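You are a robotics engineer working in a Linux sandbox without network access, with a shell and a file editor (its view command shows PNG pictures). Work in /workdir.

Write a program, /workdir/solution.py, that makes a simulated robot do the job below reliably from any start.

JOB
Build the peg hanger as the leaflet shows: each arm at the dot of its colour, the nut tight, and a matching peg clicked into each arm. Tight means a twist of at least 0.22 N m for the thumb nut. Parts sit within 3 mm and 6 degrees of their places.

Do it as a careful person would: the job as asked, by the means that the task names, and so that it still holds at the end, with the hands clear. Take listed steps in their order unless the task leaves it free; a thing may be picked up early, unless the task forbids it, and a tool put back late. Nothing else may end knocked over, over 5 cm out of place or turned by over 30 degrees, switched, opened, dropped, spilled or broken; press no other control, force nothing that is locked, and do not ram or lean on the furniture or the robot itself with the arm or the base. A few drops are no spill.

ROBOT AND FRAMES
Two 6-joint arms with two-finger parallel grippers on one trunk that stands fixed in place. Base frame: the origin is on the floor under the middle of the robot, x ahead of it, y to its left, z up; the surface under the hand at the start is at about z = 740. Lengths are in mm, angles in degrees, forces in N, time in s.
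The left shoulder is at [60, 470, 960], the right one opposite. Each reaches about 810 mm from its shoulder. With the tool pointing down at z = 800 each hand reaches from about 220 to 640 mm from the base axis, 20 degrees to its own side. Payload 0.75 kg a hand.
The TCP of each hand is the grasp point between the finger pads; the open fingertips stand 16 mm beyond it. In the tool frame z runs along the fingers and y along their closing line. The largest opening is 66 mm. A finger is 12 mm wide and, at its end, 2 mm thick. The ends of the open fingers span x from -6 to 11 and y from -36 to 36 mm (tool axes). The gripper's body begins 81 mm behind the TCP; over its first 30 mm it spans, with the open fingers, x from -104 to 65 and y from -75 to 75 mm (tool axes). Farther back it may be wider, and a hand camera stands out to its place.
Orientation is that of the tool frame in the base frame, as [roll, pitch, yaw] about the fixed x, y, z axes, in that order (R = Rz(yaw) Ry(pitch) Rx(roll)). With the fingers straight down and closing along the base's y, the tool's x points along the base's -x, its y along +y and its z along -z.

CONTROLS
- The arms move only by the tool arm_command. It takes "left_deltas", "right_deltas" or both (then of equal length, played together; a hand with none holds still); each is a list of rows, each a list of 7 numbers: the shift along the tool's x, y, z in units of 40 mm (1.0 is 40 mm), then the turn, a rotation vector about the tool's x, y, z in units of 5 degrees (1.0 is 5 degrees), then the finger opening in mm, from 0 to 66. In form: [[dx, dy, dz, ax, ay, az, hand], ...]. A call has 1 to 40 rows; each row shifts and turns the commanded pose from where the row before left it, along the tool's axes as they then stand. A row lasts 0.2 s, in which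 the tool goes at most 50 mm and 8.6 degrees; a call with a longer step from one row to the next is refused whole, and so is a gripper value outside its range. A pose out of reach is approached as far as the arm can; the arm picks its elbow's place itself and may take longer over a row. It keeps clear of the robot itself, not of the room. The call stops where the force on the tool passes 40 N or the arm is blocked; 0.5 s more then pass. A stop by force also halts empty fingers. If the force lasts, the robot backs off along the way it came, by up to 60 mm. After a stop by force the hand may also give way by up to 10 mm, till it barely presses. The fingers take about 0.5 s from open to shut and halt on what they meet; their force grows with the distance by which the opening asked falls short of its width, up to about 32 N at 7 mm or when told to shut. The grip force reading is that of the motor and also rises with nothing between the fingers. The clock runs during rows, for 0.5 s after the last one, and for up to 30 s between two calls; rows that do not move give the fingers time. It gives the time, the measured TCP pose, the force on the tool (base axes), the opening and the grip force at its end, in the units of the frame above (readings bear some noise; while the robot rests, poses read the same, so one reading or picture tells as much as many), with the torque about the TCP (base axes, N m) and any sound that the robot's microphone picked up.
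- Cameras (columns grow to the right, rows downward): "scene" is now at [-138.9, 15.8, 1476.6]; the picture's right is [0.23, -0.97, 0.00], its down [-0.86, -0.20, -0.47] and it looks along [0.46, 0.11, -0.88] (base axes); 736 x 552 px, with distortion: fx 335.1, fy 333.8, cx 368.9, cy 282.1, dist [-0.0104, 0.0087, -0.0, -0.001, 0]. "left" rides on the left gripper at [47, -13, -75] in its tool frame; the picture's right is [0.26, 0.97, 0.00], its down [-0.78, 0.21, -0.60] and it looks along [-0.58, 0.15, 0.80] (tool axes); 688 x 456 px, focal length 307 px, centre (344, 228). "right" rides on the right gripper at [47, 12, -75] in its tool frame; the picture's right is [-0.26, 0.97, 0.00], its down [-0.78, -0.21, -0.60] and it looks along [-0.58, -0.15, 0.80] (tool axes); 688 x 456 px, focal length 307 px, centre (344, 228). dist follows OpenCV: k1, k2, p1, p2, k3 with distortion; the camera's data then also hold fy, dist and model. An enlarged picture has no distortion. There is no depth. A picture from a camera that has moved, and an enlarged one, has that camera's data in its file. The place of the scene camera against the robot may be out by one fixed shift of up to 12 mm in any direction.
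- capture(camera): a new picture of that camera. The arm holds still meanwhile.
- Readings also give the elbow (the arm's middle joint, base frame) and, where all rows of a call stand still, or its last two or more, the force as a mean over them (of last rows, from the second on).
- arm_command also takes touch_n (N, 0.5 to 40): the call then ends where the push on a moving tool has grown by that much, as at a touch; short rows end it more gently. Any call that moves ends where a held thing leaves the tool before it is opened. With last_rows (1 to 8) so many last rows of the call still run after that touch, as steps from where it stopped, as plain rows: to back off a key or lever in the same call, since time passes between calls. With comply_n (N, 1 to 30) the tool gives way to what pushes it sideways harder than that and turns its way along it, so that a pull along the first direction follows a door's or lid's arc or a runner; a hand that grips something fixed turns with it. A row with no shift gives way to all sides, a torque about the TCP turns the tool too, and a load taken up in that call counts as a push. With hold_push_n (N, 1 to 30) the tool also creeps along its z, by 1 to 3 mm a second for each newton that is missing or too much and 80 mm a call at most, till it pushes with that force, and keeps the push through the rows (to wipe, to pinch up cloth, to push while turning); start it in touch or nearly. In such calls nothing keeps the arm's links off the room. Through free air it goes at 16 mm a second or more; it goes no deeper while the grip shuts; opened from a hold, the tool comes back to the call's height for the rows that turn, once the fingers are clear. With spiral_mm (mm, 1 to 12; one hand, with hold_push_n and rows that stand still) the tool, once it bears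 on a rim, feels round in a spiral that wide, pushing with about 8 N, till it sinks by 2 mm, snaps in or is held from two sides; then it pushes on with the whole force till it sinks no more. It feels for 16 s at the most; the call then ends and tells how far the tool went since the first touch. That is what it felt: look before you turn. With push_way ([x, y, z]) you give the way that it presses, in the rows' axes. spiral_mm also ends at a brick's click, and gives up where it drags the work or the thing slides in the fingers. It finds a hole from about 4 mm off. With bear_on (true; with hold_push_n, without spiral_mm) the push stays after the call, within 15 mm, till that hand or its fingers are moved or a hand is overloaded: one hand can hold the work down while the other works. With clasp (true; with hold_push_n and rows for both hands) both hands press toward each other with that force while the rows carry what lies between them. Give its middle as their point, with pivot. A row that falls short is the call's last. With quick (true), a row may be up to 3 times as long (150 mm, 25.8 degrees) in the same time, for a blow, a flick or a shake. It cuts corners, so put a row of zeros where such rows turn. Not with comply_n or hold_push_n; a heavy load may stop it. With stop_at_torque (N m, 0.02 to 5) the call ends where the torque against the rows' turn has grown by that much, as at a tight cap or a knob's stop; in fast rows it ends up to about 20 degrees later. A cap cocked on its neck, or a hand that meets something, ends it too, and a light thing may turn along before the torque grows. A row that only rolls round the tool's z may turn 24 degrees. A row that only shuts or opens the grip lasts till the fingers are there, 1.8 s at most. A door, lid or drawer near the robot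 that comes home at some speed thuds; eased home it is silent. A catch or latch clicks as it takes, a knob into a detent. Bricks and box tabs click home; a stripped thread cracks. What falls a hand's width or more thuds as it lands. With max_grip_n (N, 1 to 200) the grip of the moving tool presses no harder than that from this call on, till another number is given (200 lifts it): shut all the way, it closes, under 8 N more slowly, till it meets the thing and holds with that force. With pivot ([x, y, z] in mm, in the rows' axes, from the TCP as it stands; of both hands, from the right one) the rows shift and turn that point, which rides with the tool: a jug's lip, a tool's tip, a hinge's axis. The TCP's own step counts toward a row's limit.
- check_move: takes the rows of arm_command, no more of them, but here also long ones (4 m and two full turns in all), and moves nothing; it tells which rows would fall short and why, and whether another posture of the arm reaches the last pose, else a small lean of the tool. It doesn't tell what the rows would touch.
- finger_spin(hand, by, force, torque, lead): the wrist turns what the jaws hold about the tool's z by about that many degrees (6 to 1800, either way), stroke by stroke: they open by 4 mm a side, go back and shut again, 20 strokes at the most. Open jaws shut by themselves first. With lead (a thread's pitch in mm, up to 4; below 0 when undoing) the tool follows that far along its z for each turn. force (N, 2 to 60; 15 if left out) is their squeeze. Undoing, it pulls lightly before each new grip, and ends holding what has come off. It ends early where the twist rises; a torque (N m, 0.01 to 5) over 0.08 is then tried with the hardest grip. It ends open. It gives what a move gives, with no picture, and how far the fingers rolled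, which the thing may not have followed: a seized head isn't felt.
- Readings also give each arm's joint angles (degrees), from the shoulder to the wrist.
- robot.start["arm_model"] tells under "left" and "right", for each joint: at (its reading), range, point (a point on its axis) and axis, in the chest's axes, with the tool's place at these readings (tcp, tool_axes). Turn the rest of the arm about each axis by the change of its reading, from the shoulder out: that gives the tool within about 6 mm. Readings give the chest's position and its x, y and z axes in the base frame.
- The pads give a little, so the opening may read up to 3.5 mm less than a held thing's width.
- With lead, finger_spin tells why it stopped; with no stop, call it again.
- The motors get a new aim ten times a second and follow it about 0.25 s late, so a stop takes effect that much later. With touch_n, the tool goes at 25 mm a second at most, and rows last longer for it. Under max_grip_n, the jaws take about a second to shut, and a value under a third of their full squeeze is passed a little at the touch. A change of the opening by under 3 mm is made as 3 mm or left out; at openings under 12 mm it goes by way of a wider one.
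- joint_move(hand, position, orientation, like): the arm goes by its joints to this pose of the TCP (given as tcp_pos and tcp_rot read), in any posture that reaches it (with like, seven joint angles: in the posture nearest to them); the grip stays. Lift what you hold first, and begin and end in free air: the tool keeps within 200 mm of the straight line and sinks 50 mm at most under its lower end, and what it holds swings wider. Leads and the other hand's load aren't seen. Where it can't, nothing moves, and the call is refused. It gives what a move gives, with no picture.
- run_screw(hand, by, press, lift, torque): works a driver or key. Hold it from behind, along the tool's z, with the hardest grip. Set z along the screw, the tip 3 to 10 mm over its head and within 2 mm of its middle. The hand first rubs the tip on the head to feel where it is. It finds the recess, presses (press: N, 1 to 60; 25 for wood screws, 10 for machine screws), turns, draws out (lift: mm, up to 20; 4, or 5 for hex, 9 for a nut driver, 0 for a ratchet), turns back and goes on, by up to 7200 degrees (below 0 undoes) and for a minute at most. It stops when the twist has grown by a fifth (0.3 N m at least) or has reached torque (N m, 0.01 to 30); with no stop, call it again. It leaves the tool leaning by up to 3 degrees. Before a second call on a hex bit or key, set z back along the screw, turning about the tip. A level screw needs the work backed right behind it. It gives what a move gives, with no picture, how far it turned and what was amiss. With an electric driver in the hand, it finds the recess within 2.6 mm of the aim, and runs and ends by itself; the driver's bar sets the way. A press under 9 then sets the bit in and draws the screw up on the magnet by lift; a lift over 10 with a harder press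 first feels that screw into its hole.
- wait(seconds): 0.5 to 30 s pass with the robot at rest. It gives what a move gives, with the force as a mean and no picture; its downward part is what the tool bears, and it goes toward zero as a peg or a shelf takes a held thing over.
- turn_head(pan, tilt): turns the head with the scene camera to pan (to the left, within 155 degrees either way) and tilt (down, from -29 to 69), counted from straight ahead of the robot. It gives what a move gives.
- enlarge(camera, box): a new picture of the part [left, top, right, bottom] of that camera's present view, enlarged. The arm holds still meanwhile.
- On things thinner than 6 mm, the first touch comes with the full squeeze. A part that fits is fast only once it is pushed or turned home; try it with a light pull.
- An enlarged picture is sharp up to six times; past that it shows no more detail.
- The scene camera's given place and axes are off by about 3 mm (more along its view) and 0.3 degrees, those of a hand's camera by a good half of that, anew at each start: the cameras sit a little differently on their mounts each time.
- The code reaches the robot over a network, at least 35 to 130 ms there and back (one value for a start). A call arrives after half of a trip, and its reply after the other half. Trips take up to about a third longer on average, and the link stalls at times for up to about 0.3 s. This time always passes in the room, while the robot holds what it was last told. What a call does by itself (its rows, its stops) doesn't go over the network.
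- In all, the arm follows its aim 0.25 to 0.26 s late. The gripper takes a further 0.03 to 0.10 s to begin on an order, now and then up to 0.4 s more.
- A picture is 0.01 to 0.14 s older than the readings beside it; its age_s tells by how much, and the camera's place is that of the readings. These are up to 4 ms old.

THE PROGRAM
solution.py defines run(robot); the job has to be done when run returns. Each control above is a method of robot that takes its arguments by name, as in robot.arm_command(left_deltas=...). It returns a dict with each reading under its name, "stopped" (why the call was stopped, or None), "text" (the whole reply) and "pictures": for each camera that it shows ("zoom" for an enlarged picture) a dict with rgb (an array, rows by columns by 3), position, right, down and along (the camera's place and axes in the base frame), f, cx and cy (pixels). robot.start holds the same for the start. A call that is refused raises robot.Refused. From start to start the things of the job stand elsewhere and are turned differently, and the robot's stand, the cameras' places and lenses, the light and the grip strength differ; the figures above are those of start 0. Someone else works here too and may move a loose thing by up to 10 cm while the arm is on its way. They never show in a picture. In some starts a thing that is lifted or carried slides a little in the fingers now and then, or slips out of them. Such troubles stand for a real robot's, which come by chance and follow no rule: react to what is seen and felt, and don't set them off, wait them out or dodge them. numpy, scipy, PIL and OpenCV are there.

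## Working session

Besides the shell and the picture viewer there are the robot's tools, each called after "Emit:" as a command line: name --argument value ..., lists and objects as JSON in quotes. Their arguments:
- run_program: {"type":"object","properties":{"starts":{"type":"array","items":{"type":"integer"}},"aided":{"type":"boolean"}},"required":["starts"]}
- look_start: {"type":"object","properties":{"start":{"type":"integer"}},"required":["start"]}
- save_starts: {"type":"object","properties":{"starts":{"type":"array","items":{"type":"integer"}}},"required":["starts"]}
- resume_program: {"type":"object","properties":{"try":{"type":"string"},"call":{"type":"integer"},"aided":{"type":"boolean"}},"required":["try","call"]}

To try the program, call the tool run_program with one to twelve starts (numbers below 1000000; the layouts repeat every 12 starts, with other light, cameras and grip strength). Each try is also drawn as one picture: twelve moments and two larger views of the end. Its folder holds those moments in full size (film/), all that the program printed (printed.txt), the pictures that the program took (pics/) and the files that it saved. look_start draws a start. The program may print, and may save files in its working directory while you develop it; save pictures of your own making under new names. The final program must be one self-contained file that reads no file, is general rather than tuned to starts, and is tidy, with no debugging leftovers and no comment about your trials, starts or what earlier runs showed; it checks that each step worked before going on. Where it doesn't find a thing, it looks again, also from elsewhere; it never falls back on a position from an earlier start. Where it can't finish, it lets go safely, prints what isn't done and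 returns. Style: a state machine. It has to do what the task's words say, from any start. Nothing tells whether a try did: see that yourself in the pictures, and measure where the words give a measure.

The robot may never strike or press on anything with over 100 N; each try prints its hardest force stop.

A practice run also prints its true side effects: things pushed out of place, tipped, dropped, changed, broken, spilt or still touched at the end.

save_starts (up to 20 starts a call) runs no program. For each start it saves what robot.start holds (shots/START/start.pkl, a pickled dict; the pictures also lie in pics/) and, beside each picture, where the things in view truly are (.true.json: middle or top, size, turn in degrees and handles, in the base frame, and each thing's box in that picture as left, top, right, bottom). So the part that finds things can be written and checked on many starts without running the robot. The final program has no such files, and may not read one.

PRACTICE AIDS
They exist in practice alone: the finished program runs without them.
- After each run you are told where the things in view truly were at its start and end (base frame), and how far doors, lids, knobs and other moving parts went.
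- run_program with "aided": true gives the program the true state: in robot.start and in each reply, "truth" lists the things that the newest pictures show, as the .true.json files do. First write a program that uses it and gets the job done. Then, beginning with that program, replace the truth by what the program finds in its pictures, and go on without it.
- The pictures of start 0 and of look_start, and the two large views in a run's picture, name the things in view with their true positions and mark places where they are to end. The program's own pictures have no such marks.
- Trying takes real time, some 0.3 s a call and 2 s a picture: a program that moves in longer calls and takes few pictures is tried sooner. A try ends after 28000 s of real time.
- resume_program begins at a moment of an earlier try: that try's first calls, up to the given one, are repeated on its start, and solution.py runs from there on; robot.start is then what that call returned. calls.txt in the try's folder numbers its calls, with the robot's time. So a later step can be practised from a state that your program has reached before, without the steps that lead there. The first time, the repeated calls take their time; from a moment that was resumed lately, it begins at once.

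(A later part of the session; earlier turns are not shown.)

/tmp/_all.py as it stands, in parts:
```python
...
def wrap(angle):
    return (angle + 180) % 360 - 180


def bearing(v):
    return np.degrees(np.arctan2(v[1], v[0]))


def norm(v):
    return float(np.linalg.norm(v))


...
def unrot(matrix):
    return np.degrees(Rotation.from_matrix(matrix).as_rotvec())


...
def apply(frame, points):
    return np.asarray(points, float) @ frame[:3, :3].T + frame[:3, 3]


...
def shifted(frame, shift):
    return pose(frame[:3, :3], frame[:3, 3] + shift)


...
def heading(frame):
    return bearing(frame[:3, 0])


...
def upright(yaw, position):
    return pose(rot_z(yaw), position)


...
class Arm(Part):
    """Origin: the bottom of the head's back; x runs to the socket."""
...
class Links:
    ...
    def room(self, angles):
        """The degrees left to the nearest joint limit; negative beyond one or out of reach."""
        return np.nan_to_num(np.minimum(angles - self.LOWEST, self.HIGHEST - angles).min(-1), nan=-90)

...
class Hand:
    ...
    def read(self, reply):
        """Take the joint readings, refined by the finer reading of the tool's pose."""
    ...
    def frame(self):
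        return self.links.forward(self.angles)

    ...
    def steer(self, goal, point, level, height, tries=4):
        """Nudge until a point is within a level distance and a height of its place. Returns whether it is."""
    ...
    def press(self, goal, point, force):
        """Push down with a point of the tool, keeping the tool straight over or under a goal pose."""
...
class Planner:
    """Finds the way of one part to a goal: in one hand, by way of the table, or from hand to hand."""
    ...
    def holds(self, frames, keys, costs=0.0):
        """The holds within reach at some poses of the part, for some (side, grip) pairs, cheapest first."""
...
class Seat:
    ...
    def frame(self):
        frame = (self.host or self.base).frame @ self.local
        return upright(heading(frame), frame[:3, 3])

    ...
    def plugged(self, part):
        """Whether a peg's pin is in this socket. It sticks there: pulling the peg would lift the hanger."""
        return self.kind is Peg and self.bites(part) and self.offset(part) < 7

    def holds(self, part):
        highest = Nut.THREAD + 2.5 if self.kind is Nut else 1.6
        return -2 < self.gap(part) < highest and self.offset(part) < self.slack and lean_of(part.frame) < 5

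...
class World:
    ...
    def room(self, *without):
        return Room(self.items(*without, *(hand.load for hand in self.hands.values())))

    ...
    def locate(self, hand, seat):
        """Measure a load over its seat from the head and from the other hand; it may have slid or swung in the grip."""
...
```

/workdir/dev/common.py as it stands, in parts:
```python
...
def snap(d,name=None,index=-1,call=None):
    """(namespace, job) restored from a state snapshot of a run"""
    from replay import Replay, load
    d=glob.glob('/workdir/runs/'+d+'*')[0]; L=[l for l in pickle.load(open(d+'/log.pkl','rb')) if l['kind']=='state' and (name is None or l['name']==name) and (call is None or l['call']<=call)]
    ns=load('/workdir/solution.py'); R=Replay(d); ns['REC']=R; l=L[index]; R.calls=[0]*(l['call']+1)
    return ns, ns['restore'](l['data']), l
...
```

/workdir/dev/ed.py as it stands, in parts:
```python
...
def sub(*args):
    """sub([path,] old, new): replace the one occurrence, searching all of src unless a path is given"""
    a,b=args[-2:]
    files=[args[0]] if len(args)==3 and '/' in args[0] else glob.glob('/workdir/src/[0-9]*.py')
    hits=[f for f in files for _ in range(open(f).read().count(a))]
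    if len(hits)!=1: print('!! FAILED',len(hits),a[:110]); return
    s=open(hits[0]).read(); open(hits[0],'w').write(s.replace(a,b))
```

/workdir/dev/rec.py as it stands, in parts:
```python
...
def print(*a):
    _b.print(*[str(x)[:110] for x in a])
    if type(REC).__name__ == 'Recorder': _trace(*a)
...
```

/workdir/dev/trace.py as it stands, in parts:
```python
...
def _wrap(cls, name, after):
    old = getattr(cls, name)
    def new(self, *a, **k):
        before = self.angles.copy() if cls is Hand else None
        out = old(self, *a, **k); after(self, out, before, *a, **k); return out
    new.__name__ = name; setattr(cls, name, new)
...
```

```bash
cd /workdir && cat src/20_parts.py src/25_room.py; cat dev/z14.py; cat dev/common.py; cat dev/mkres.py; cat dev/trace.py; cat dev/mk.sh; ls runs | tail -8
```

```text
# ---------------------------------------------------------------- the parts, each in its own frame

TABLE, RACK_TOP = 740.0, 760.0
COLOURS = ("green", "red", "blue", "yellow")

# The hub's origin is the middle of its top face; slot k points 45 k degrees from its x.
HUB_TOP = 833.0
DOT_CIRCLE, DOT_RADIUS = 16.8, 4.65
STUD_TOP = 28.0
SLOT = np.array([24.45, 0.0, -14.0])
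STAND_RADIUS, STAND_FLOOR, STAND_RIM = 127.0, -18.0, -14.0


def hub_shape(colours):
    core = Solid(apply(upright(22.5, (0, 0, 0)), np.vstack([circle(25.9, z, count=8) for z in (SLOT[2], -0.3)])))
    stud = lathe([(5.0, 0), (5.0, STUD_TOP)], count=12)
    dots = [Mark(circle(DOT_RADIUS, 0, DOT_CIRCLE * np.array([cos(45 * k), sin(45 * k)]), 16), colour)
            for k, colour in enumerate(colours)]
    return Shape([core, stud], None, dots)


def stand_shape():
    """The stand with the hub's blocks, in the hub's frame."""
    half = np.array([(31.2, 5.55), (43.3, 5.55), (43.3, 17.9), (31.2, 12.9)])
    outline = np.vstack([half, (half * [1, -1]) @ rot_z(45)[:2, :2].T])
    block = np.vstack([np.column_stack([outline, np.full(len(outline), z)]) for z in (STAND_FLOOR, -0.5)])
    sector = np.array([(radius * cos(a), radius * sin(a), z) for radius in (103.5, STAND_RADIUS)
                       for a in (0, 7.5, 15, 22.5) for z in (-33, STAND_RIM)])
    return Shape([lathe([(STAND_RADIUS - 1, -33), (STAND_RADIUS - 1, STAND_FLOOR)], count=32)]
                 + [Solid(block @ rot_z(45 * k).T, 99) for k in range(8)]
                 + [Solid(sector @ rot_z(22.5 * k).T, 99) for k in range(16)])


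class Thing:
    """A shape at a pose."""

    def __init__(self, shape, frame):
        self.shape, self.frame = shape, frame

    @property
    def middle(self):
        return apply(self.frame, self.shape.middle)

    @property
    def corners(self):
        return apply(self.frame, self.shape.corners)

    @property
    def item(self):
        return self.shape, self.frame

    def loosely(self, frame, sigmas):
        """The covariance of a pose with these errors along and about the base axes, at the thing's middle."""
        return about(pose(frame[:3, :3].T, self.shape.middle), sigmas)


class Part(Thing):
    """A loose part. `rests` are the ways it can lie, the first being the right way up; `tip` goes in first.

    One that has toppled changes hands in one of the attitudes `airs`.
    """

    shapes = {}

    def __init__(self, colour, frame=None):
        key = (type(self), colour)
        if key not in self.shapes:
            self.shapes[key] = Shape(self.solids, colour)
        super().__init__(self.shapes[key], frame)
        self.colour, self.name = colour, f"{colour} {type(self).__name__.lower()}"

    @property
    def toppled(self):
        return lean_of(self.frame) > 45

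    def bottom(self, frame):
        return apply(frame, self.shape.corners)[:, 2].min()

    def settled(self, frame):
        """Whether it lies on the table or stands in the rack, so that its height and lean are known."""
        return self.bottom(frame) < RACK_TOP - 4

    def askew(self, grip, yaw, roll):
        """A grip turned about the vertical and the lying part's length, and raised so that both fingers clear the ground."""
        skewed, point = copy.copy(grip), apply(self.frame, grip.point)
        skewed.opening = min(grip.opening + 0.5 * abs(yaw) + 0.1 * abs(roll), WIDEST)
        axes = rot_z(yaw) @ rot(roll * self.frame[:3, :3] @ self.lengthwise)
        lift = max(self.bottom(self.frame) + 6.3 + skewed.opening / 2 * sin(abs(roll)) - point[2], 0)
        skewed.frame = inverse(self.frame) @ pose(axes, point - axes @ point + lift * UP) @ self.frame @ grip.frame
        return skewed

    def credit(self, view, frame, blockers):
        """A factor for what a picture tells of a pose beyond the outline: 0 rules it out, over 1 bears it out."""
        return 1.0

    def laid(self, rest, yaw, place, height):
        """The pose in which it lies on a level surface with its middle over a place."""
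        axes = rot_z(yaw) @ rest
        middle = axes @ self.shape.middle
        return pose(axes, (place[0] - middle[0], place[1] - middle[1], height - (self.shape.corners @ axes[2]).min()))

    def rolled(self):
        """All poses in which it could lie along the same line as now."""
        yaw = bearing(self.frame[:3, :3] @ self.lengthwise)
        return [self.laid(rest, yaw + turn, self.middle, self.bottom(self.frame))
                for rest in self.rests if abs(rest[2] @ self.lengthwise) < 0.5 for turn in (0, 180)]


def uncrowded(solids, grips):
    """The grips, each made dearer where the fingers come close to a second body beside the one that they pinch."""
    gripper = Gripper("left")
    for grip in grips:
        fingers = apply(grip.frame, np.vstack([gripper.cloud(grip.width), gripper.cloud(grip.opening)]))
        grip.cost += 1.6 * max(2.5 - sorted(solid.distance(fingers).min() for solid in solids)[1], 0)
    return grips


class Arm(Part):
    """Origin: the bottom of the head's back; x runs to the socket."""

    SOCKET = np.array([91.55, 0.0, 18.6])
    HEIGHT = 14.0
    solids = [box((0, 6.3), (-8.5, 8.5), (0, HEIGHT), 0.9), box((1, 86), (-4.96, 4.96), (0, HEIGHT), 0.9),
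              lathe([(8.75, 0), (9.45, 0.7), (9.45, 17.9), (8.75, 18.6)], SOCKET[:2])]
    rests = [np.eye(3), rot_x(90), rot_x(-90), rot_y(-2.9) @ rot_x(180)]
    airs = [rot_x(roll) for roll in (45, -45, 90, -90)]
    points = skin(solids, 5)
    tip, lengthwise = np.array([4.0, 0.0, 0.0]), np.array([1.0, 0.0, 0.0])
    grips = uncrowded(solids, [
        *(Grip((x, 0, 7.2), tool_axes(flip, tilt), 10.0, cost + 0.8 * (tilt < 0), swivel=52)
          for x, cost in ((53, 0), (38, 0.5), (66, 1.2), (22, 2)) for tilt in range(-30, 71, 10) for flip in (0, 180)),
        *(Grip((3.25, 0, 12.6), tool_axes(0, tilt), 17.0, 1.5, play=9, swivel=14)
          for tilt in (*range(24, 50, 4), *range(50, 68, 2))),
        *(Grip((91.55, 0, 11), tool_axes(azimuth, tilt), 18.9, 2.5, precise=False)
          for azimuth in range(0, 360, 15) for tilt in (15, 35, 48, 58) if abs(sin(azimuth)) < 0.8),
        *(Grip((x, 0, 7), rot_x(roll) @ tool_axes(flip, tilt), width, 1, precise=False, swivel=40)
          for roll, width in ((90, HEIGHT), (-90, HEIGHT), (180, 10.0))
          for x in (28, 66) for flip in (0, 180) for tilt in range(-30, 61, 15))])

    def credit(self, view, frame, blockers):
        """The socket shows a dark hole from above and none from below."""
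        for height, side in ((self.SOCKET[2], 1), (0, -1)):
            rings = apply(frame, [circle(radius, height, self.SOCKET[:2], 8) for radius in (0.8, 2.2, 7, 11)])
            facing = side * unit(view.eye - rings[0, 0]) @ frame[:3, 2] > 0.55
            if facing and view.inside(view.pixels(rings)).all() and not covered(view, np.vstack(rings), blockers).any():
                light = sample(view.rgb, view.pixels(rings)).sum(-1)
                hole = np.percentile(light[:2], 25) < 0.8 * np.median(light[2])
                return 1.3 * hole if side > 0 else 1.0 - hole
        return 1.0


class Peg(Part):
    """Origin: under the collar; x runs across the jaws."""

    PIN = 9.0
    solids = [Solid([(sx * (half - bx), sy * (6.05 - by), z - (bz if z == 60 else 0))
                     for half, z in ((7.62, 4), (7.07, 46.8), (3.12, 60)) for sx in (1, -1) for sy in (1, -1)
                     for bx, by, bz in ((0.4, 0, 0.4), (0, 0.4, 0.4), (0.4, 0.4, 0))]),
              lathe([(8, 0), (8, 3.2), (7.2, 4)], count=20),
              lathe([(2.3, -PIN), (3.2, 1 - PIN), (3.2, 0.5)], count=12)]
    rests = [np.eye(3), rot_y(-2.5) @ rot_z(-90) @ rot_x(-90), rot_y(91.5)]
    airs = [np.eye(3)] + [rot_x(lean) @ rot_z(spin) for lean in (35, 70) for spin in range(0, 360, 90)]
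    points = skin(solids, 5)
    tip, lengthwise = np.array([0.0, 0.0, -PIN]), UP
    grips = [Grip(rot_z(azimuth + flip) @ (0.8, 0, z), tool_axes(azimuth + flip, tilt), width, cost,
                  precise=tilt <= 90, swivel=40)
             for azimuth, z, width, cost in ((0, 50, 12.1, 0.6), (0, 32, 12.1, 0), (0, 20, 12.1, 0.2),
                                             (90, 41, 14.4, 0.2), (90, 20, 15.0, 0))
             for flip in (0, 180) for tilt in (10, 20, 30, 38, 46, 54, 62, 69, 76, 83, 90, 102, 114, 126, 138)]


class Disc(Part):
    """Origin: the middle of its underside."""

    HEIGHT = 9.0
    solids = [lathe([(29.1, 0), (29.5, 0.4), (29.5, HEIGHT - 0.4), (29.1, HEIGHT)], count=48)]
    rests = [np.eye(3)]
    points = skin(solids, 6)
    tip = np.zeros(3)
    grips = [Grip((0, 0, 3.2 + 5 * sin(tilt)), tool_axes(azimuth, tilt), 59.0, tilt / 40)
             for azimuth in range(0, 360, 15) for tilt in range(0, 56, 8)]


class Nut(Part):
    """Origin: the middle of its underside; a lobe lies on its x. It drops over the stud to `THREAD` above its place."""

    HEIGHT, THREAD, PITCH = 18.0, 9.4, 1.5
    solids = ([lathe([(12, 0), (12, 5)]), lathe([(16.15, 4.4), (16.15, 17.8)], count=16)]
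              + [lathe([(5.7, 4.6), (5.7, 17.8)], (12.3 * cos(a), 12.3 * sin(a)), 16) for a in range(0, 360, 45)])
    rests = [np.eye(3)]
    points = skin(solids, 6)
    tip = np.zeros(3)
    grips = [Grip(rot_z(azimuth) @ (2, 0, 9), tool_axes(azimuth, tilt), 35.5, abs(tilt - 38) / 20)
             for azimuth in np.arange(22.5, 360, 45) for tilt in (15, 30, 38, 45, 52)]


# ---------------------------------------------------------------- obstacles

class Room:
    """Height maps, in millimetre cells, of some (shape, pose) pairs on the table, each grown by a margin."""

    CORNER, SIZE = np.array([100.0, -800.0]), np.array([1000, 1600])
    MARGINS = (1, 4, 14)

    def __init__(self, items):
        bodies = sorted((apply(frame, solid.corners) for shape, frame in items for solid in shape.solids),
                        key=lambda corners: corners[:, 2].max())
        self.maps = [np.full(self.SIZE, TABLE + margin, np.float32) for margin in self.MARGINS]
        for corners in bodies:
            outline = cv2.convexHull(((corners[:, :2] - self.CORNER)[:, ::-1] * 16).round().astype(np.int32))
            for heights, margin in zip(self.maps, self.MARGINS):
                top = float(corners[:, 2].max() + margin)
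                cv2.fillConvexPoly(heights, outline, top, shift=4)
                cv2.polylines(heights, [outline], True, top, 2 * margin - 1, shift=4)

    def height(self, points, level=0):
        cells = np.clip((points[..., :2] - self.CORNER + 0.5).astype(int), 0, self.SIZE - 1)
        return self.maps[level][cells[..., 0], cells[..., 1]]

    def clearance(self, points, level):
        """The least height of each set of points above the map of that level."""
        return (points[..., 2] - self.height(points, level)).min(-1)

    def hand_clearance(self, gripper, tools, opening):
        """The same for a gripper at work: its fingertips may come closer to things than the rest of it."""
        points = apply_all(np.reshape(tools, (-1, 4, 4)), gripper.cloud(opening))
        return np.minimum(self.clearance(points[:, :gripper.tips], 0), self.clearance(points[:, gripper.tips:], 1))
"""hub pose from the arms' necks; offsets of the arms' middles, from the truth and from the cameras"""
from common import *
T={'035_start27':[(521,25,90),(573,-103,-46),(595,-48,3),(574,3,45),(520,-124,-89),(470,7,130),(446,-47,177),(467,-102,-135)],
'035_start28':[(521,75,90),(468,54,135),(595,0,0),(467,-52,-136),(519,-74,-91),(574,-53,-45),(445,0,-179),(574,53,43)],
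'035_start29':[(519,25,-90),(467,155,134),(595,99,-1),(466,49,-136),(523,176,86),(573,48,-44),(445,101,179),(574,152,42)],
'035_start30':[(519,-125,-91),(573,-102,-42),(445,-47,177),(465,-101,-136),(523,25,86),(469,6,132),(595,-49,1),(574,2,43)]}
def report(label,frames):
    frames=sorted(frames,key=lambda f:round(heading(f)/45)%8)
    necks=np.array([apply(f,(12.8,0,0)) for f in frames]); c=necks.mean(0)
    yaw=np.mean([wrap(bearing(n-c)-45*k) for k,n in enumerate(necks)]); hub=upright(yaw,c)
    off=[apply(inverse(hub@upright(45*k,rot_z(45*k)@(SLOT[0],0,0)))@f,(50.5,0,0))[:2]-(50.5,0) for k,f in enumerate(frames)]
    print('  ',label,'hub',c[:2].round(1),round(yaw,1),'r',np.linalg.norm(necks-c,axis=1).mean().round(1),'swing',np.array([wrap(heading(f)-yaw-45*k) for k,f in enumerate(frames)]).round(1),'side',np.array(off)[:,1].round(1),'along',np.array(off)[:,0].round(1))
for run,t in T.items():
    print(run); report('true',[upright(y,(a,b,0))@pose(None,(-50.5,0,0)) for a,b,y in t])
    ns,job,l=snap(run,'finish'); report('seen',[s.part.frame for s in job.world.seats if s.kind.__name__=='Arm'])
import glob, pickle, os, sys, json
_src = ''.join(open(f).read() for f in sorted(glob.glob('/workdir/src/[0-9]*.py')))
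open('/tmp/_all.py','w').write(_src)
exec(compile(_src, '/tmp/_all.py', 'exec'))
np.set_printoptions(precision=2, suppress=True, linewidth=170)
def runlog(n):
    d = glob.glob('/workdir/runs/%03d_*'%n)[0] if isinstance(n,int) else n
    return d, pickle.load(open(d+'/log.pkl','rb'))
def getview(n, name):
    d, L = runlog(n)
    l = [l for l in L if l['kind']=='pic' and l['name']==name][0]
    v = View(dict(l['pic'], rgb=cv2.imread(f'{d}/{name}.png')[:,:,::-1].copy())); v.log = l
    return v
def overlay(view, items, blockers=(), s=1, edges=False):
    im = cv2.resize(view.rgb.astype(np.uint8)[:,:,::-1].copy(), None, fx=s, fy=s, interpolation=cv2.INTER_CUBIC)
    for shape, frame in items:
        if edges or (not shape.colour and not shape.marks):
            E = np.vstack([so.edges for so in shape.solids]); eye = apply(inverse(frame), view.eye)
            sight = unit(eye-E[:,0]); ok = ~shape.hides(eye, E[:,0]+0.3*unit(E[:,2]+E[:,3]))
            ok &= (apply(frame,E[:,0])-view.eye)@view.frame[:3,2]>5
            for p in view.pixels(apply(frame,E[ok,0])):
                if np.abs(p).max()<5000: cv2.circle(im, tuple(int(x) for x in ((p+.5)*s-.5)*16), 12, (0,0,255), -1, cv2.LINE_AA, 4)
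        for pts, px, n, _l, c in visible_outlines(view, shape, frame, blockers):
            for p in px: cv2.circle(im, tuple(int(x) for x in ((p+.5)*s-.5)*16), 14, (255,0,255), -1, cv2.LINE_AA, 4)
    return im
def sheet(ims, cols, out='/workdir/m1.png', sc=1):
    h=max(i.shape[0] for i in ims); w=max(i.shape[1] for i in ims)
    W=np.zeros((h*((len(ims)+cols-1)//cols), w*cols,3),np.uint8)
    for k,i in enumerate(ims): W[(k//cols)*h:(k//cols)*h+i.shape[0],(k%cols)*w:(k%cols)*w+i.shape[1]]=i
    cv2.imwrite(out, cv2.resize(W,None,fx=sc,fy=sc,interpolation=cv2.INTER_AREA))
from scipy.optimize import least_squares
from scipy.spatial import cKDTree
def calibrate(make, p, keys, obs, rounds=3, reach=5, prior=None):
    """obs: list of [view, frame, blockers]; frames are refined in place"""
    for it in range(rounds):
        sh=make(p); data=[]
        for v,F,bl in obs:
            pts=[]
            for _,px,n,_l,c in visible_outlines(v,sh,F,bl):
                o,ok=find_edges(v,px,n,c,reach); pts.append(np.c_[(px+n*o[:,None]),n*4][ok])
            data.append(np.vstack(pts))
        cache={}
        def one(sh,i,d):
            v,F,bl=obs[i]; F=F@untwist(d)
            M=np.vstack([np.c_[px,n*4] for _,px,n,_l,c in visible_outlines(v,sh,F,[])])
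            j=cKDTree(M).query(data[i])[1]
            return ((data[i][:,:2]-M[j,:2])*M[j,2:]/4).sum(1)
        x=np.array([p[k] for k in keys]); D=np.zeros((len(obs),6))
        for gn in range(2):
            sh=make(dict(p,**dict(zip(keys,x)))); r0=[one(sh,i,D[i]) for i in range(len(obs))]; r=np.concatenate(r0)
            J=np.zeros((len(r),len(keys)+6*len(obs)))
            for a,k in enumerate(keys):
                x2=x.copy(); x2[a]+=.05; s2=make(dict(p,**dict(zip(keys,x2))))
                J[:,a]=(np.concatenate([one(s2,i,D[i]) for i in range(len(obs))])-r)/.05
            o=0
            for i in range(len(obs)):
                for a in range(6):
                    d=D[i].copy(); d[a]+=.03; J[o:o+len(r0[i]),len(keys)+6*i+a]=(one(sh,i,d)-r0[i])/.03
                o+=len(r0[i])
            w=1/(1+(r/1.0)**2); w[np.abs(J).max(1)>40]=0
            A=J.T@(J*w[:,None])+np.eye(J.shape[1])*2; s=-np.linalg.solve(A,J.T@(w*r))
            x+=s[:len(keys)]; D+=s[len(keys):].reshape(-1,6)
        p.update(zip(keys,x))
        for i in range(len(obs)): obs[i][1]=obs[i][1]@untwist(D[i])
        print('rms',np.sqrt(np.median(r**2)).round(2),{k:round(float(p[k]),2) for k in keys})
    print('sd',np.sqrt(np.diag(np.linalg.inv(A)))[:len(keys)]*.5)
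def silhouette(v,sh,F,s=1):
    im=np.zeros((int(v.height*s),int(v.width*s)),np.uint8)
    for so in sh.solids:
        cv2.fillConvexPoly(im,cv2.convexHull((v.pixels(apply(F,so.corners))*s).round().astype(np.int32)),1)
    return im
def coarse(v,sh,F,R=80):
    m=silhouette(v,sh,F).astype(np.float32); t=cv2.copyMakeBorder(v.map(sh.colour)*2-1,R,R,R,R,cv2.BORDER_CONSTANT,value=0)
    c=cv2.matchTemplate(t,m,cv2.TM_CCORR); s=np.array(cv2.minMaxLoc(c)[3])-R
    c=v.pixels(apply(F,sh.corners.mean(0))); return pose(None,v.eye)@pose(turn_onto(v.rays(c),v.rays(c+s)))@pose(None,-v.eye)@F

def calls(d):
    if isinstance(d,int): d=glob.glob('/workdir/runs/%03d_*'%d)[0]
    return pickle.load(open(d+'/calls.pkl','rb'))
def unpack(rep):
    rep=dict(rep)
    if rep.get('pictures'): rep['pictures']={k:dict(p,rgb=cv2.imdecode(p['rgb'],1)) for k,p in rep['pictures'].items()}
    return rep
def callview(C,i,frame=None):
    v=View(list(unpack(C[i][2])['pictures'].values())[0])
    if frame is not None: v.frame=frame
    return v

def snap(d,name=None,index=-1,call=None):
    """(namespace, job) restored from a state snapshot of a run"""
    from replay import Replay, load
    d=glob.glob('/workdir/runs/'+d+'*')[0]; L=[l for l in pickle.load(open(d+'/log.pkl','rb')) if l['kind']=='state' and (name is None or l['name']==name) and (call is None or l['call']<=call)]
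    ns=load('/workdir/solution.py'); R=Replay(d); ns['REC']=R; l=L[index]; R.calls=[0]*(l['call']+1)
    return ns, ns['restore'](l['data']), l
def scatter(series, title='', size=(420,330)):
    X=np.concatenate([s[0] for s in series]); Y=np.concatenate([s[1] for s in series])
    im=np.full((size[1],size[0],3),255,np.uint8); x0,x1,y0,y1=X.min(),X.max(),Y.min(),Y.max()
    px=lambda x,y:(int(20+(x-x0)/(x1-x0+1e-9)*(size[0]-40)),int(size[1]-20-(y-y0)/(y1-y0+1e-9)*(size[1]-50)))
    cv2.line(im,px(0,y0),px(0,y1),(200,200,200)); cv2.line(im,px(x0,0),px(x1,0),(200,200,200))
    for (xs,ys),c in zip(series,[(200,0,0),(0,0,220),(0,150,0),(0,150,220)]):
        for x,y in zip(xs,ys): cv2.circle(im,px(x,y),2,c,-1)
    cv2.putText(im,'%s x %.2f..%.2f y %.2f..%.2f'%(title,x0,x1,y0,y1),(4,16),0,.5,(0,0,0),1); return im
# usage: mkres.py RUN CALL [state override] [extra dev files...] -> solution.py that resumes from the snapshot at that call
import sys,glob,pickle,base64,subprocess
run,call=sys.argv[1],int(sys.argv[2]); state=sys.argv[3] if len(sys.argv)>3 else '-'
d=glob.glob('/workdir/runs/'+run+'*')[0]
L=[l for l in pickle.load(open(d+'/log.pkl','rb')) if l['kind']=='state' and l['call']==call]
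l=([x for x in L if x['name']==state] or L)[0]
open('/workdir/dev/_res.py','w').write('''
def run(robot):
    job = restore(_b64.b64decode(%r))
    for h in job.hands.values(): h.read(robot.start)
    globals().get('PATCH', lambda job: 0)(job)
    job.run(getattr(job, %r))
''' % (base64.b64encode(l['data']).decode(), l['name'] if state=='-' else state))
subprocess.run(['/workdir/dev/mk.sh','trace.py',*sys.argv[4:],'_res.py'])
n=len(pickle.load(open(d+'/calls.pkl','rb')))-1
last=int(open(d+'/calls.txt').read().strip().split('\n')[-1].split()[0].strip(':.'))
print(d.split('/')[-1],'resume with call',call+last-n,l['name'])

# ---- development tracing and snapshots
import io as _io, base64 as _b64, zlib as _zlib, pickle as _pickle, os as _os
VERBOSE = 1
def _wrap(cls, name, after):
    old = getattr(cls, name)
    def new(self, *a, **k):
        before = self.angles.copy() if cls is Hand else None
        out = old(self, *a, **k); after(self, out, before, *a, **k); return out
    new.__name__ = name; setattr(cls, name, new)
def _nudged(H, out, before, goal, point, touching=False):
    if VERBOSE: note('   nudge' + '!' * touching, -H.miss(goal, point), 'dq', H.angles - before, 'way', H.way.round().astype(int), 'bias', H.bias, 'Fz', H.force[2], H.reply.get('heard') or '')
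_wrap(Hand, 'nudge', _nudged)
_wrap(Hand, 'follow', lambda H, out, b, path, rest=0: VERBOSE and note('   follow', len(path), -H.miss(H.links.forward(path[-1]), PINCH), 'bias', H.bias))
_wrap(Hand, 'press', lambda H, out, b, goal, point, force: note('   press', force, -H.miss(goal, point), 'dQ', H.angles - b, 'B', H.bias, H.force, H.width, H.reply.get('heard') or '', 'SHORT' * ('out of reach' in H.reply['text'])))
_wrap(Hand, 'move', lambda H, out, b, aims, *a, **k: len(aims) == 1 and H.width > 30 and H.opening == 0 and H.load is None and note('   turn', H.width, H.moment[2], H.reply.get('heard') or ''))
_wrap(Hand, 'feel', lambda H, out, b, force: note('   feel', H.miss(H.links.forward(b), H.tip) * -1, str(H.reply['stopped'])[30:90], _sound(H)))
def _sound(H): return H.reply.get('heard') or ''
_wrap(Hand, 'set_fingers', lambda H, out, b, opening, **k: note('   fingers', opening, H.width, H.miss(H.links.forward(b), PINCH) * -1, H.reply.get('heard') or '', H.moment[2]))
_fit_shape = fit_shape
QUIET = [0]
_realign = World.realign
def realign(self):
    QUIET[0] = 1; before = [s.frame for s in self.seats if s.kind is Peg]; _realign(self); QUIET[0] = 0
    note('   realigned', np.array([norm((s.frame - b)[:2, 3]) for s, b in zip([s for s in self.seats if s.kind is Peg], before)]))
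World.realign = realign
def fit_shape(sights, shape, start, spread, reaches=(3.0, 1.5, 0.8, 0.5)):
    f = _fit_shape(sights, shape, start, spread, reaches)
    if len(reaches) > 3 and not QUIET[0]:
        note('   fit', '+'.join(v.camera[0] for v, _ in sights), shape.colour or 'hub', len(shape.corners), f.share, f.count, twist(inverse(start) @ f.frame), *(['sd', np.sqrt(np.diag(f.covariance))] if f.count and VERBOSE > 1 else []))
        for v, bl in sights:
            pts = [px for _, px, *_r in visible_outlines(v, shape, f.frame, bl)]
            LOG.append(dict(kind='fit', call=v.call, at=len(REC.calls) - 1, cam=v.frame, colour=shape.colour, n=len(shape.corners), prior=start, frame=f.frame, share=f.share, pixels=np.vstack(pts + [np.zeros((0, 2))]).astype(np.float32)))
    return f
_view = Eyes.view
def _viewed(self, camera, picture):
    v = _view(self, camera, picture); v.call = len(REC.calls) - 1; return v
Eyes.view = _viewed
def _located(W, out, b, hand, seat):
    F = inverse(seat.frame) @ hand.load.frame
    note('   located tip', apply(F, hand.load.tip) - hand.load.tip, 'turn', unrot(F[:3, :3]))
_wrap(World, 'locate', _located)
_wrap(World, 'inspect', lambda W, out, b, seat: note('   inspected', out, seat.name, 'gap', seat.gap(seat.part), 'off', seat.offset(seat.part), 'turn', unrot((inverse(seat.frame) @ seat.part.frame)[:3, :3])))
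def _desc(h):
    T = h.tool; q = h.hand.links.solve(T)
    return '%s(%d,%d az%d t%d%s b%d)' % (h.hand.side[0].upper(), h.grip.point[0], h.grip.point[2], bearing(T[:3, 2]), angle_between(T[:3, 2], -UP), '^' if T[2, 0] > 0.01 else '', q[2] - 11.2) + (" skew%d" % norm(unrot(h.approach.frame[:3, :3] @ h.grip.frame[:3, :3].T)) if h.approach is not h.grip else "")
_KINDS = (Arm, Peg, Disc, Nut)
class _P(_pickle.Pickler):
    def persistent_id(s, o):
        if o is REC: return ('robot',)
        if isinstance(o, type) and globals().get(o.__name__) is o and o.__module__ == __name__: return ('cls', o.__name__)
        if isinstance(o, Gripper): return ('gripper', 'right' if o.palm.solids[0].corners[:, 1].mean() > 0 else 'left')
        if isinstance(o, Grip):
            for k in _KINDS:
                for i, g in enumerate(k.grips):
                    if g is o: return ('grip', k.__name__, i)
        if isinstance(o, Shape):
            for (k, c), sh in Part.shapes.items():
                if sh is o: return ('shape', k.__name__, c)
        if isinstance(o, np.ndarray) and o.size > 100000: return ('none',)
class _U(_pickle.Unpickler):
    def persistent_load(s, p):
        g = globals()
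        if p[0] == 'robot': return REC
        if p[0] == 'cls': return g[p[1]]
        if p[0] == 'gripper': return Gripper(p[1])
        if p[0] == 'grip': return g[p[1]].grips[p[2]]
        if p[0] == 'shape': return g[p[1]](p[2]).shape
def snapshot(job):
    b = _io.BytesIO(); _P(b).dump(job); return _zlib.compress(b.getvalue())
def restore(data):
    return _U(_io.BytesIO(_zlib.decompress(data))).load()
STOP = lambda job, name: False
def _state(name):
    old = getattr(Job, name)
    def new(self):
        if type(REC).__name__ == 'Recorder':
            LOG.append(dict(kind='state', name=name, call=len(REC.calls) - 1, data=snapshot(self)))
        note('==', name, *([self.part.name, round(heading(self.seat.frame))] + [_desc(h) for h in self.holds] if name == 'take' else []))
        if STOP(self, name): return None
        return old(self)
    new.__name__ = name; setattr(Job, name, new)
for _n in 'find_fixtures calibrate survey choose take set_down hand_over insert lower click screw let_go check recover tighten search review finish'.split():
    if hasattr(Job, _n): _state(_n)
#!/bin/sh
# usage: mk.sh [extra files in dev/]  -> development solution.py with the recorder
cd /workdir; (cat src/[0-9]*.py; for f in "$@"; do cat dev/$f; done; cat dev/rec.py) > solution.py; python3 -m py_compile solution.py
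034_start6
034_start7
034_start8
034_start9
035_start27
035_start28
035_start29
035_start30
```

```bash
cd /workdir && cat dev/ed.py; cat dev/dry.py; cat dev/sum.sh; cat dev/lg.sh; cat dev/z13.py
```

```text
import glob
def sub(*args):
    """sub([path,] old, new): replace the one occurrence, searching all of src unless a path is given"""
    a,b=args[-2:]
    files=[args[0]] if len(args)==3 and '/' in args[0] else glob.glob('/workdir/src/[0-9]*.py')
    hits=[f for f in files for _ in range(open(f).read().count(a))]
    if len(hits)!=1: print('!! FAILED',len(hits),a[:110]); return
    s=open(hits[0]).read(); open(hits[0],'w').write(s.replace(a,b))
"""kinematic dry run: python3 dry.py LAYOUTS(comma) SEEDS(a-b) [move]"""
import time
from common import *
from v17 import layout, desc
class Fake:
    class Refused(Exception): pass
    def __init__(s,start): s.start=start; s.n=0; s.rows=0; s.hits=[]; s.far=0
    def reply(s,heard=''):
        r=dict(stopped=None,text='',heard=heard)
        for side,H in s.job.hands.items():
            q=s.q[side]; F=H.model.forward(q)
            r[side+'_joint angles']=np.insert(q,2,0); r[side+'_tcp_pos']=F[:3,3]; r[side+'_tcp_rot']=Rotation.from_matrix(F[:3,:3]).as_euler('xyz',degrees=True)
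            r[side+'_grip_width']=s.w[side]; r[side+'_ft_force']=[0,0,0]; r[side+'_moment']=[0,0,0.6*(s.state=='tighten')]
        s.n+=1; return r
    def settle(s,side):
        H=s.job.hands[side]; a=H.model.solve(s.aim[side]); q=s.q[side]
        if np.isnan(a).any(): s.far+=1; return
        for _ in range(2): q=np.clip(s.q[side],a-H.links.lag(q,1),a-H.links.lag(q,-1))
        s.q[side]=q
        if s.state in('click','insert','lower') and H.load:
            gap=s.job.seat.gap(type('P',(),dict(frame=H.links.forward(q)@H.hold,tip=H.load.tip)))-s.job.rest
            if gap<0 and s.job.seat.offset(H.load)<8: s.q[side]=H.links.solve(s.job.at_height(s.job.rest))
        if s.state=='let_go' and H.load: s.q[side]=H.angles
    def check(s,side):
        H=s.job.hands[side]; F=H.links.forward(s.q[side]); w=s.job.world
        pts=apply(F,H.gripper.cloud(s.w[side])); n=len(pts)
        if H.load and s.state not in('insert','lower','click','let_go'): pts=np.vstack([pts,apply(F@H.hold,H.load.points)])
        if pts[:,2].min()>900 and s.state!='hand_over' : near=[]
        else: near=[t for t in [w.PLATFORM,w.hub,w.stand,w.leaflet,w.rack]+w.parts if t and t is not s.job.part and t is not H.load and not(s.state in('screw','tighten') and t is w.nut.part)]
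        for t in near:
            c=t.corners; m=((pts>c.min(0))&(pts<c.max(0))).all(1)
            if m.any():
                if t is w.rack and H.load: m[n:]=False
                d=t.shape.distance(apply(inverse(t.frame),pts[m])).min() if m.any() else 1
                if d<-0.5: s.hits.append((s.state,s.job.part and s.job.part.name,side,getattr(t,'name',None) or [k for k in('PLATFORM','hub','stand','leaflet','rack') if getattr(w,k) is t][0],round(float(d),1)))
        O=s.job.hands['left' if side=='right' else 'right']
        if norm(O.frame[:3,3]-F[:3,3])<420 and s.state!='hand_over':
            for sh,f in O.bodies:
                d=sh.distance(apply(inverse(f),pts[::3])).min()
                if d<15: s.hits.append((s.state,s.job.part and s.job.part.name,side,'other hand',round(float(d),1)))
    def arm_command(s,**kw):
        side='left' if 'left_deltas' in kw else 'right'
        for r in kw[side+'_deltas']:
            s.aim[side]=s.aim[side]@untwist(np.r_[np.array(r[:3])*40,np.array(r[3:6])*5]); s.settle(side); s.rows+=1
            H=s.job.hands[side]
            s.w[side]=r[6] if r[6]>0 else (s.w[side] if H.load else 36 if s.state=='tighten' else s.job.holds[0 if s.state=='take' else 2].grip.width-1)
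            if s.state not in('click','lower'): s.check(side)
        return s.reply('snap' if s.state=='click' else '')
    def joint_move(s,hand,position,orientation,like):
        s.aim[hand]=pose(Rotation.from_euler('xyz',orientation,degrees=True).as_matrix(),position); s.settle(hand); return s.reply()
def dry(k,seed,move):
    rng=np.random.default_rng(seed)
    hands,hub,cols,fix,found=layout(k+12); R=Fake(hands['left'].robot.start)
    job=R.job=Job(R); R.q={x:h.parking.copy() for x,h in job.hands.items()}; R.w={x:66 for x in R.q}; R.aim={}; R.state='start'
    for h in job.hands.values(): h.anchor(h.parking)
    off=rng.normal(0,3,3)*[1,1,0]*(seed>0)
    w=job.world=World(job.eyes,job.hands,shifted(hub.frame,off),cols,fix[3]); w.loose=found
    for p in found: p.frame=shifted(p.frame,off+rng.normal(0,1,3)*[1,1,0]*(seed>0))
    w.line_up([p for p in found if isinstance(p,Peg)])
    w.survey=w.look_closely=w.locate=w.realign=w.discover=lambda *a: None; job.eyes.capture=lambda *a:None
    def inspect(seat): seat.part.frame=raised(upright(heading(seat.part.frame) if seat.kind is not Arm else heading(seat.frame),seat.frame[:3,3]),9.4*(seat.kind is Nut and R.state=='check')); return True
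    w.inspect=inspect
    if move:
        for p in found:
            if not isinstance(p,Peg) and rng.random()<move:
                for _ in range(50):
                    F=shifted(p.frame,rot_z(rng.uniform(0,360))@[rng.uniform(40,100),0,0]); pts=apply(F,p.points)
                    if w.room(p).height(pts,2).max()<TABLE+15 and pts[:,0].min()>230: p.frame=F; break
    state=job.choose; out=[]; costs=[]
    if move: w.seats=w.seats[:10]; job.tight=True
    while state:
        R.state=state.__name__
        if R.state=='take' and job.holds[0].approach is not job.holds[0].grip: out.append('skew '+job.part.name+' '+desc(job.holds[0]))
        if R.state=='search': out.append('SEARCH '+job.seat.name+' '+str([(p.middle[:2].round().tolist(),round(heading(p.frame))) for p in w.loose if job.seat.takes(p)]))
        try: state=state()
        except Setback as e:
            out.append('SETBACK %s %s: %s'%(R.state,job.part.name,e)); job.setbacks+=1; job.failed+=[h.key for h in job.holds[:2]]
            state=job.recover if job.setbacks<4 else job.finish
    hits={}
    for h in R.hits: hits[h[:4]]=min(hits.get(h[:4],99),h[4])
    print('layout',k,'seed',seed,'done',sum(s.done for s in w.seats),'calls',R.n,'rows',R.rows,'far',R.far)
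    for o in out: print('    ',o)
    for h,d in hits.items(): print('     HIT',h,d)
    return job
if __name__=='__main__':
    import io,contextlib
    a,b=map(int,sys.argv[2].split('-'))
    for k in map(int,sys.argv[1].split(',')):
        for seed in range(a,b+1):
            t=time.time(); buf=io.StringIO()
            with contextlib.redirect_stdout(buf): dry(k,seed,float(sys.argv[3]) if len(sys.argv)>3 else 0)
            print('\n'.join(x for x in buf.getvalue().split('\n') if x.startswith(('layout','    '))),flush=True)
#!/bin/sh
# usage: sum.sh RUN -> one line per part and every setback
for d in /workdir/runs/$1*; do echo "## $d"; grep -E "DROP|== (take|screw|tighten|search|finish)|inspected|Setback|feel|Not done|built|Traceback|Error|No .* is in sight|Could not|real time" $d/trace.txt | sed -E 's/ +/ /g; s/\[ /[/g; s/ turn .*//; s/inspected True [a-z]+ [a-z]+/ ->/; s/feel .*/feel/' | awk '{ if ($0 ~ / -> |feel/) { sub(/^\[[^]]*\]/,""); printf "%s", $0 } else printf "\n%s", $0 } END {print ""}' | sed -E 's/== take //; s/ az/ /g' | cut -c1-190; done
#!/bin/sh
# usage: lg.sh RUN first last [extra grep -v pattern]
awk -v a=$2 -v b=$3 '{ if (match($0,/^\[[0-9]+/)) n=substr($0,2,RLENGTH-1)+0; if (n>=a && n<=b) print }' /workdir/runs/$1*/trace.txt | grep -v -E "${4:-zzzz}" | sed -E 's/ +/ /g; s/ dq .*Fz/ Fz/; s/ bias .*//; s/\[ /[/g' | cut -c1-170
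"""yaw of each seated arm against the hub, over a run"""
from common import *
for d in sys.argv[1:]:
    d=glob.glob('/workdir/runs/'+d)[0]; run=d.split('/')[-1]
    L=[l for l in pickle.load(open(d+'/log.pkl','rb')) if l['kind']=='state']; ns=None; print(run)
    for i,l in enumerate(L):
        if l['name'] in('choose','finish') and L[i-1]['name'] in('check','tighten'):
            if ns is None: ns,job,_=snap(run,None,i)
            else: job=ns['restore'](l['data'])
            w=job.world; arms=sorted([s for s in w.seats if s.kind.__name__=='Arm'],key=lambda s:round(heading(s.local))%360)
            if all(s.part for s in arms):
                print('  %4d %-8s %-11s %4d hub %5.1f %s'%(l['call'],L[i-1]['name'],job.seat.name,heading(job.seat.frame),heading(w.hub.frame),w.hub.frame[:2,3].round(1)),' '.join('%5.1f'%wrap(heading(s.part.frame)-heading(s.frame)) for s in arms))
    print('   middle offsets',np.array([norm(s.part.middle-apply(s.frame,s.part.shape.middle)) for s in arms]).round(1))
```

```bash
cd /workdir/dev && cat > e60.py <<'EOF'
from ed import sub
sub('''                if seat.done:
                    seat.part.frame = upright(heading(seat.part.frame), seat.frame[:3, 3])
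''','''                if seat.done:
                    seat.part.frame = upright(heading(seat.part.frame), seat.frame[:3, 3])
        self.hub.frame = self.hub_by_necks()

    def hub_by_necks(self):
        """The pose of the hub, which the disc hides, as the necks of the arms in its slots give it."""
        arms = [seat for seat in self.seats if seat.kind is Arm]
        necks = np.array([apply(seat.part.frame, Arm.NECK) for seat in arms])
        middle = necks.mean(0)
        turn = np.mean([wrap(bearing(neck - middle) - heading(seat.frame)) for neck, seat in zip(necks, arms)])
        return upright(heading(self.hub.frame) + turn, (*middle[:2], self.hub.frame[2, 3]))
''')
sub('''    SOCKET = np.array([91.55, 0.0, 18.6])
''','''    SOCKET, NECK = np.array([91.55, 0.0, 18.6]), np.array([12.8, 0.0, 0.0])
''')
sub('''    def takes(self, part):
        return isinstance(part, self.kind)''','''    @property
    def sway(self):
        """The sideways shift that brings a peg's socket to the middle of the play that its arm has."""
        straight = self.base.frame
        return straight[:3, 1] * ((apply(straight, Arm.SOCKET) - self.frame[:3, 3]) @ straight[:3, 1])

    def takes(self, part):
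        return isinstance(part, self.kind)''')
sub('''        if not empty:
            return self.finish
''','''        if not empty:
            return self.review
''')
sub('''        return self.finish if self.searched else self.search
''','''        return self.finish if self.searched else self.search

    def review(self):
        """Pick an arm that has swung aside since its peg went in, to bring it back by that peg."""
        for self.seat in self.world.seats:
            if self.seat.kind is Peg and self.seat not in self.reviewed and norm(self.seat.sway) > 3.5:
                self.reviewed.append(self.seat)
                self.part = self.seat.part
                takes = Planner(self.hands, self.world.room(self.part), self.part).takes(Planner.SKEWS[:1])
                self.holds = sorted(takes.values(), key=lambda hold: hold.cost + hold.grip.cost)[:1]
                if self.holds:
                    return self.take
        return self.finish
''')
sub('''        if self.seat.part is part:
            self.seat.part = None
            self.world.loose.append(part)
        if self.seat.plugged(part):
            self.holds = [hold, hold]
            return self.click
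''','''        clicked = seat.done
        if seat.part is part:
            seat.part, seat.done = None, False
            self.world.loose.append(part)
        if clicked or seat.plugged(part):
            self.holds = [hold, hold]
            return self.straighten if clicked else self.click
''')
sub('''        hold, part = self.holds[0], self.part
        hand = hold.hand
        hand.opening = min''','''        hold, seat, part = self.holds[0], self.seat, self.part
        hand = hold.hand
        hand.opening = min''')
sub('''        hand.press(hand.frame, hand.tip, 0)
        return self.let_go
''','''        hand.press(hand.frame, hand.tip, 0)
        return self.straighten

    def straighten(self):
        """Swing an arm, by the peg in it, back to the middle of the play that it has in its slot."""
        hand, seat = self.holds[1].hand, self.seat
        for _ in range(2):
            self.world.locate(hand, seat)
            if norm(seat.sway) < 1.8:
                break
            hand.steer(shifted(hand.frame, seat.sway), hand.tip, 0.7, 1.2, 3)
        return self.let_go
''')
sub('''self.holds, self.leave, self.failed = [], [], []''','''self.holds, self.leave, self.failed, self.reviewed = [], [], [], []''')
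sub('''    Each part:  choose -> take (-> set_down -> take | -> hand_over) -> insert -> lower | click -> let_go -> check
    The nut:    choose -> screw -> tighten -> choose
    The end:    choose -> finish
''','''    Each part:  choose -> take (-> set_down -> take | -> hand_over) -> insert -> lower -> let_go -> check -> choose
    A peg:      ... insert -> click -> straighten -> let_go -> check -> choose
    The nut:    choose -> screw -> tighten -> choose
    The end:    choose -> review (-> take -> straighten -> let_go -> check -> choose -> review) -> finish
''')
EOF
python3 e60.py; cd ..; sed -i "s/tighten search review finish'/tighten search review straighten finish'/" dev/trace.py
python3 - <<'EOF'
s=open('/workdir/dev/trace.py').read()
s=s.replace("if s.kind is Peg], before)]))\n","if s.kind is Peg], before)]), 'sway', np.array([s.sway @ s.base.frame[:3, 1] for s in sorted([s for s in self.seats if s.kind is Peg], key=lambda s: round(heading(s.base.local)) % 360)]), 'hub', self.hub.frame[:2, 3], heading(self.hub.frame))\n")
s=s.replace("""'turn', unrot(F[:3, :3]))
_wrap(World, 'locate'""","""'turn', unrot(F[:3, :3]), *(['sway', seat.sway @ seat.base.frame[:3, 1]] if seat.kind is Peg else []))
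_wrap(World, 'locate'""")
open('/workdir/dev/trace.py','w').write(s)
EOF
sh dev/mk.sh trace.py; cd dev; cat > z15.py <<'EOF'
from common import *
for run in ('035_start27','035_start28','035_start29','035_start30'):
    ns,job,l=snap(run,'finish'); w=job.world; old=w.hub.frame; w.hub.frame=w.hub_by_necks(); job.reviewed=[]
    print(run,old[:2,3],heading(old),w.hub.frame[:2,3],heading(w.hub.frame))
    for s in w.seats:
        if s.kind.__name__=='Peg':
            takes=ns['Planner'](job.hands,w.room(s.part),s.part).takes([(0,0)])
            b=sorted(takes.values(),key=lambda h:h.cost+h.grip.cost)
            print('   ',s.name,round(heading(s.frame)),'sway',round(s.sway@s.base.frame[:3,1],1),len(b),[(ns['_desc'](h),round(h.cost,1)) for h in b[:2]])
EOF
python3 z15.py
```

```text
035_start27 [523.16 -48.87] 0.29632297751936537 [522.6  -48.83] -0.6361724859829834
    green peg 3 sway -5.0 6 [('R(0,32 az31 t45 b38)', np.float64(1.8)), ('R(0,20 az31 t45 b39)', np.float64(1.7))]
    red peg -89 sway -2.4 47 [('R(0,20 az0 t19 b65)', np.float64(0.4)), ('R(0,20 az0 t9 b53)', np.float64(0.4))]
    red peg 90 sway -1.1 12 [('L(0,20 az-35 t29 b62)', np.float64(0.1)), ('L(0,20 az-35 t38 b72)', np.float64(0.3))]
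    green peg 178 sway 2.5 75 [('R(0,20 az86 t9 b56)', np.float64(0.4)), ('R(0,20 az86 t20 b67)', np.float64(0.5))]
    yellow peg -46 sway 0.3 6 [('R(0,41 az47 t38 b59)', np.float64(0.4)), ('R(0,20 az47 t29 b50)', np.float64(0.6))]
    blue peg 45 sway -1.3 4 [('L(0,41 az-41 t45 b48)', np.float64(0.5)), ('L(0,41 az-41 t38 b35)', np.float64(2.1))]
    blue peg -135 sway -0.7 33 [('R(0,32 az42 t9 b71)', np.float64(0.0)), ('R(0,32 az42 t19 b82)', np.float64(0.0))]
    yellow peg 130 sway 6.2 24 [('L(0,32 az-48 t20 b61)', np.float64(0.0)), ('L(0,32 az-48 t30 b74)', np.float64(0.0))]
035_start28 [518.39  -1.74] -0.02175068267528685 [518.31  -0.44] -0.3466771416942053
    green peg 0 sway -1.0 4 [('R(0,41 az37 t54 b37)', np.float64(2.1)), ('L(0,32 az-52 t54 b35)', np.float64(2.7))]
    red peg -91 sway 1.3 44 [('R(0,20 az-2 t19 b55)', np.float64(0.6)), ('R(0,20 az-2 t29 b65)', np.float64(0.7))]
    red peg 90 sway -0.5 46 [('L(0,20 az0 t20 b55)', np.float64(0.5)), ('L(0,20 az0 t29 b65)', np.float64(0.6))]
    green peg -179 sway -2.1 76 [('R(0,20 az87 t20 b56)', np.float64(0.5)), ('L(0,20 az-92 t20 b54)', np.float64(0.6))]
    yellow peg -44 sway -0.9 8 [('R(0,20 az46 t38 b51)', np.float64(0.5)), ('R(0,41 az46 t45 b60)', np.float64(0.5))]
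    blue peg 44 sway 0.7 4 [('L(0,41 az-41 t38 b51)', np.float64(0.4)), ('L(0,41 az-41 t45 b61)', np.float64(0.5))]
    blue peg -136 sway 0.6 35 [('R(0,32 az44 t9 b60)', np.float64(0.0)), ('R(0,32 az44 t19 b73)', np.float64(0.0))]
    yellow peg 135 sway -0.1 37 [('L(0,32 az-42 t10 b61)', np.float64(0.0)), ('L(0,32 az-42 t20 b74)', np.float64(0.0))]
035_start29 [525.15  97.06] -0.27683417684133865 [524.09  98.68] -1.2700259859762626
    green peg -1 sway 0.2 6 [('L(0,32 az2 t54 b42)', np.float64(2.0)), ('L(0,50 az2 t61 b48)', np.float64(1.7))]
    red peg -91 sway -0.6 44 [('R(0,32 az87 t54 b56)', np.float64(1.2)), ('R(0,32 az87 t45 b50)', np.float64(1.2))]
    red peg 86 sway 3.9 54 [('L(0,20 az-1 t9 b61)', np.float64(0.2)), ('L(0,20 az-1 t20 b72)', np.float64(0.4))]
    green peg 180 sway 0.2 69 [('L(0,20 az-87 t9 b70)', np.float64(0.4)), ('L(0,32 az2 t9 b67)', np.float64(0.4))]
    yellow peg -44 sway -2.8 9 [('L(0,32 az-40 t45 b41)', np.float64(1.2)), ('L(0,20 az-40 t45 b42)', np.float64(1.1))]
    blue peg 42 sway 1.3 11 [('L(0,20 az-48 t29 b55)', np.float64(0.4)), ('L(0,41 az-48 t29 b54)', np.float64(0.5))]
    blue peg -137 sway -0.1 25 [('L(0,20 az-48 t29 b69)', np.float64(0.0)), ('L(0,20 az-48 t19 b56)', np.float64(0.0))]
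    yellow peg 134 sway 0.1 32 [('L(0,32 az-43 t10 b79)', np.float64(0.1)), ('L(0,32 az-44 t20 b90)', np.float64(0.1))]
035_start30 [517.86 -49.4 ] -0.27685131751111663 [517.74 -49.44] -1.2469089423888347
    green peg 1 sway -3.3 6 [('R(0,32 az40 t45 b43)', np.float64(1.1)), ('R(0,50 az40 t45 b42)', np.float64(1.2))]
    red peg 86 sway 3.3 13 [('L(0,20 az-38 t29 b63)', np.float64(0.1)), ('L(0,20 az-38 t38 b72)', np.float64(0.2))]
    red peg -91 sway -0.6 49 [('R(0,20 az0 t9 b57)', np.float64(0.3)), ('R(0,20 az0 t19 b68)', np.float64(0.4))]
    green peg 177 sway 2.6 77 [('R(0,20 az86 t9 b58)', np.float64(0.3)), ('R(0,20 az86 t19 b69)', np.float64(0.5))]
    blue peg 43 sway 1.5 8 [('L(0,41 az-47 t45 b48)', np.float64(0.8)), ('R(0,32 az42 t54 b41)', np.float64(1.9))]
    yellow peg -42 sway -5.1 8 [('R(0,20 az45 t38 b62)', np.float64(0.4)), ('R(0,20 az45 t29 b51)', np.float64(0.5))]
    yellow peg 132 sway 3.1 32 [('L(0,32 az-45 t19 b62)', np.float64(0.0)), ('L(0,32 az-45 t29 b75)', np.float64(0.1))]
    blue peg -136 sway 0.7 36 [('R(0,32 az43 t9 b72)', np.float64(0.0)), ('R(0,32 az43 t19 b84)', np.float64(0.0))]
```

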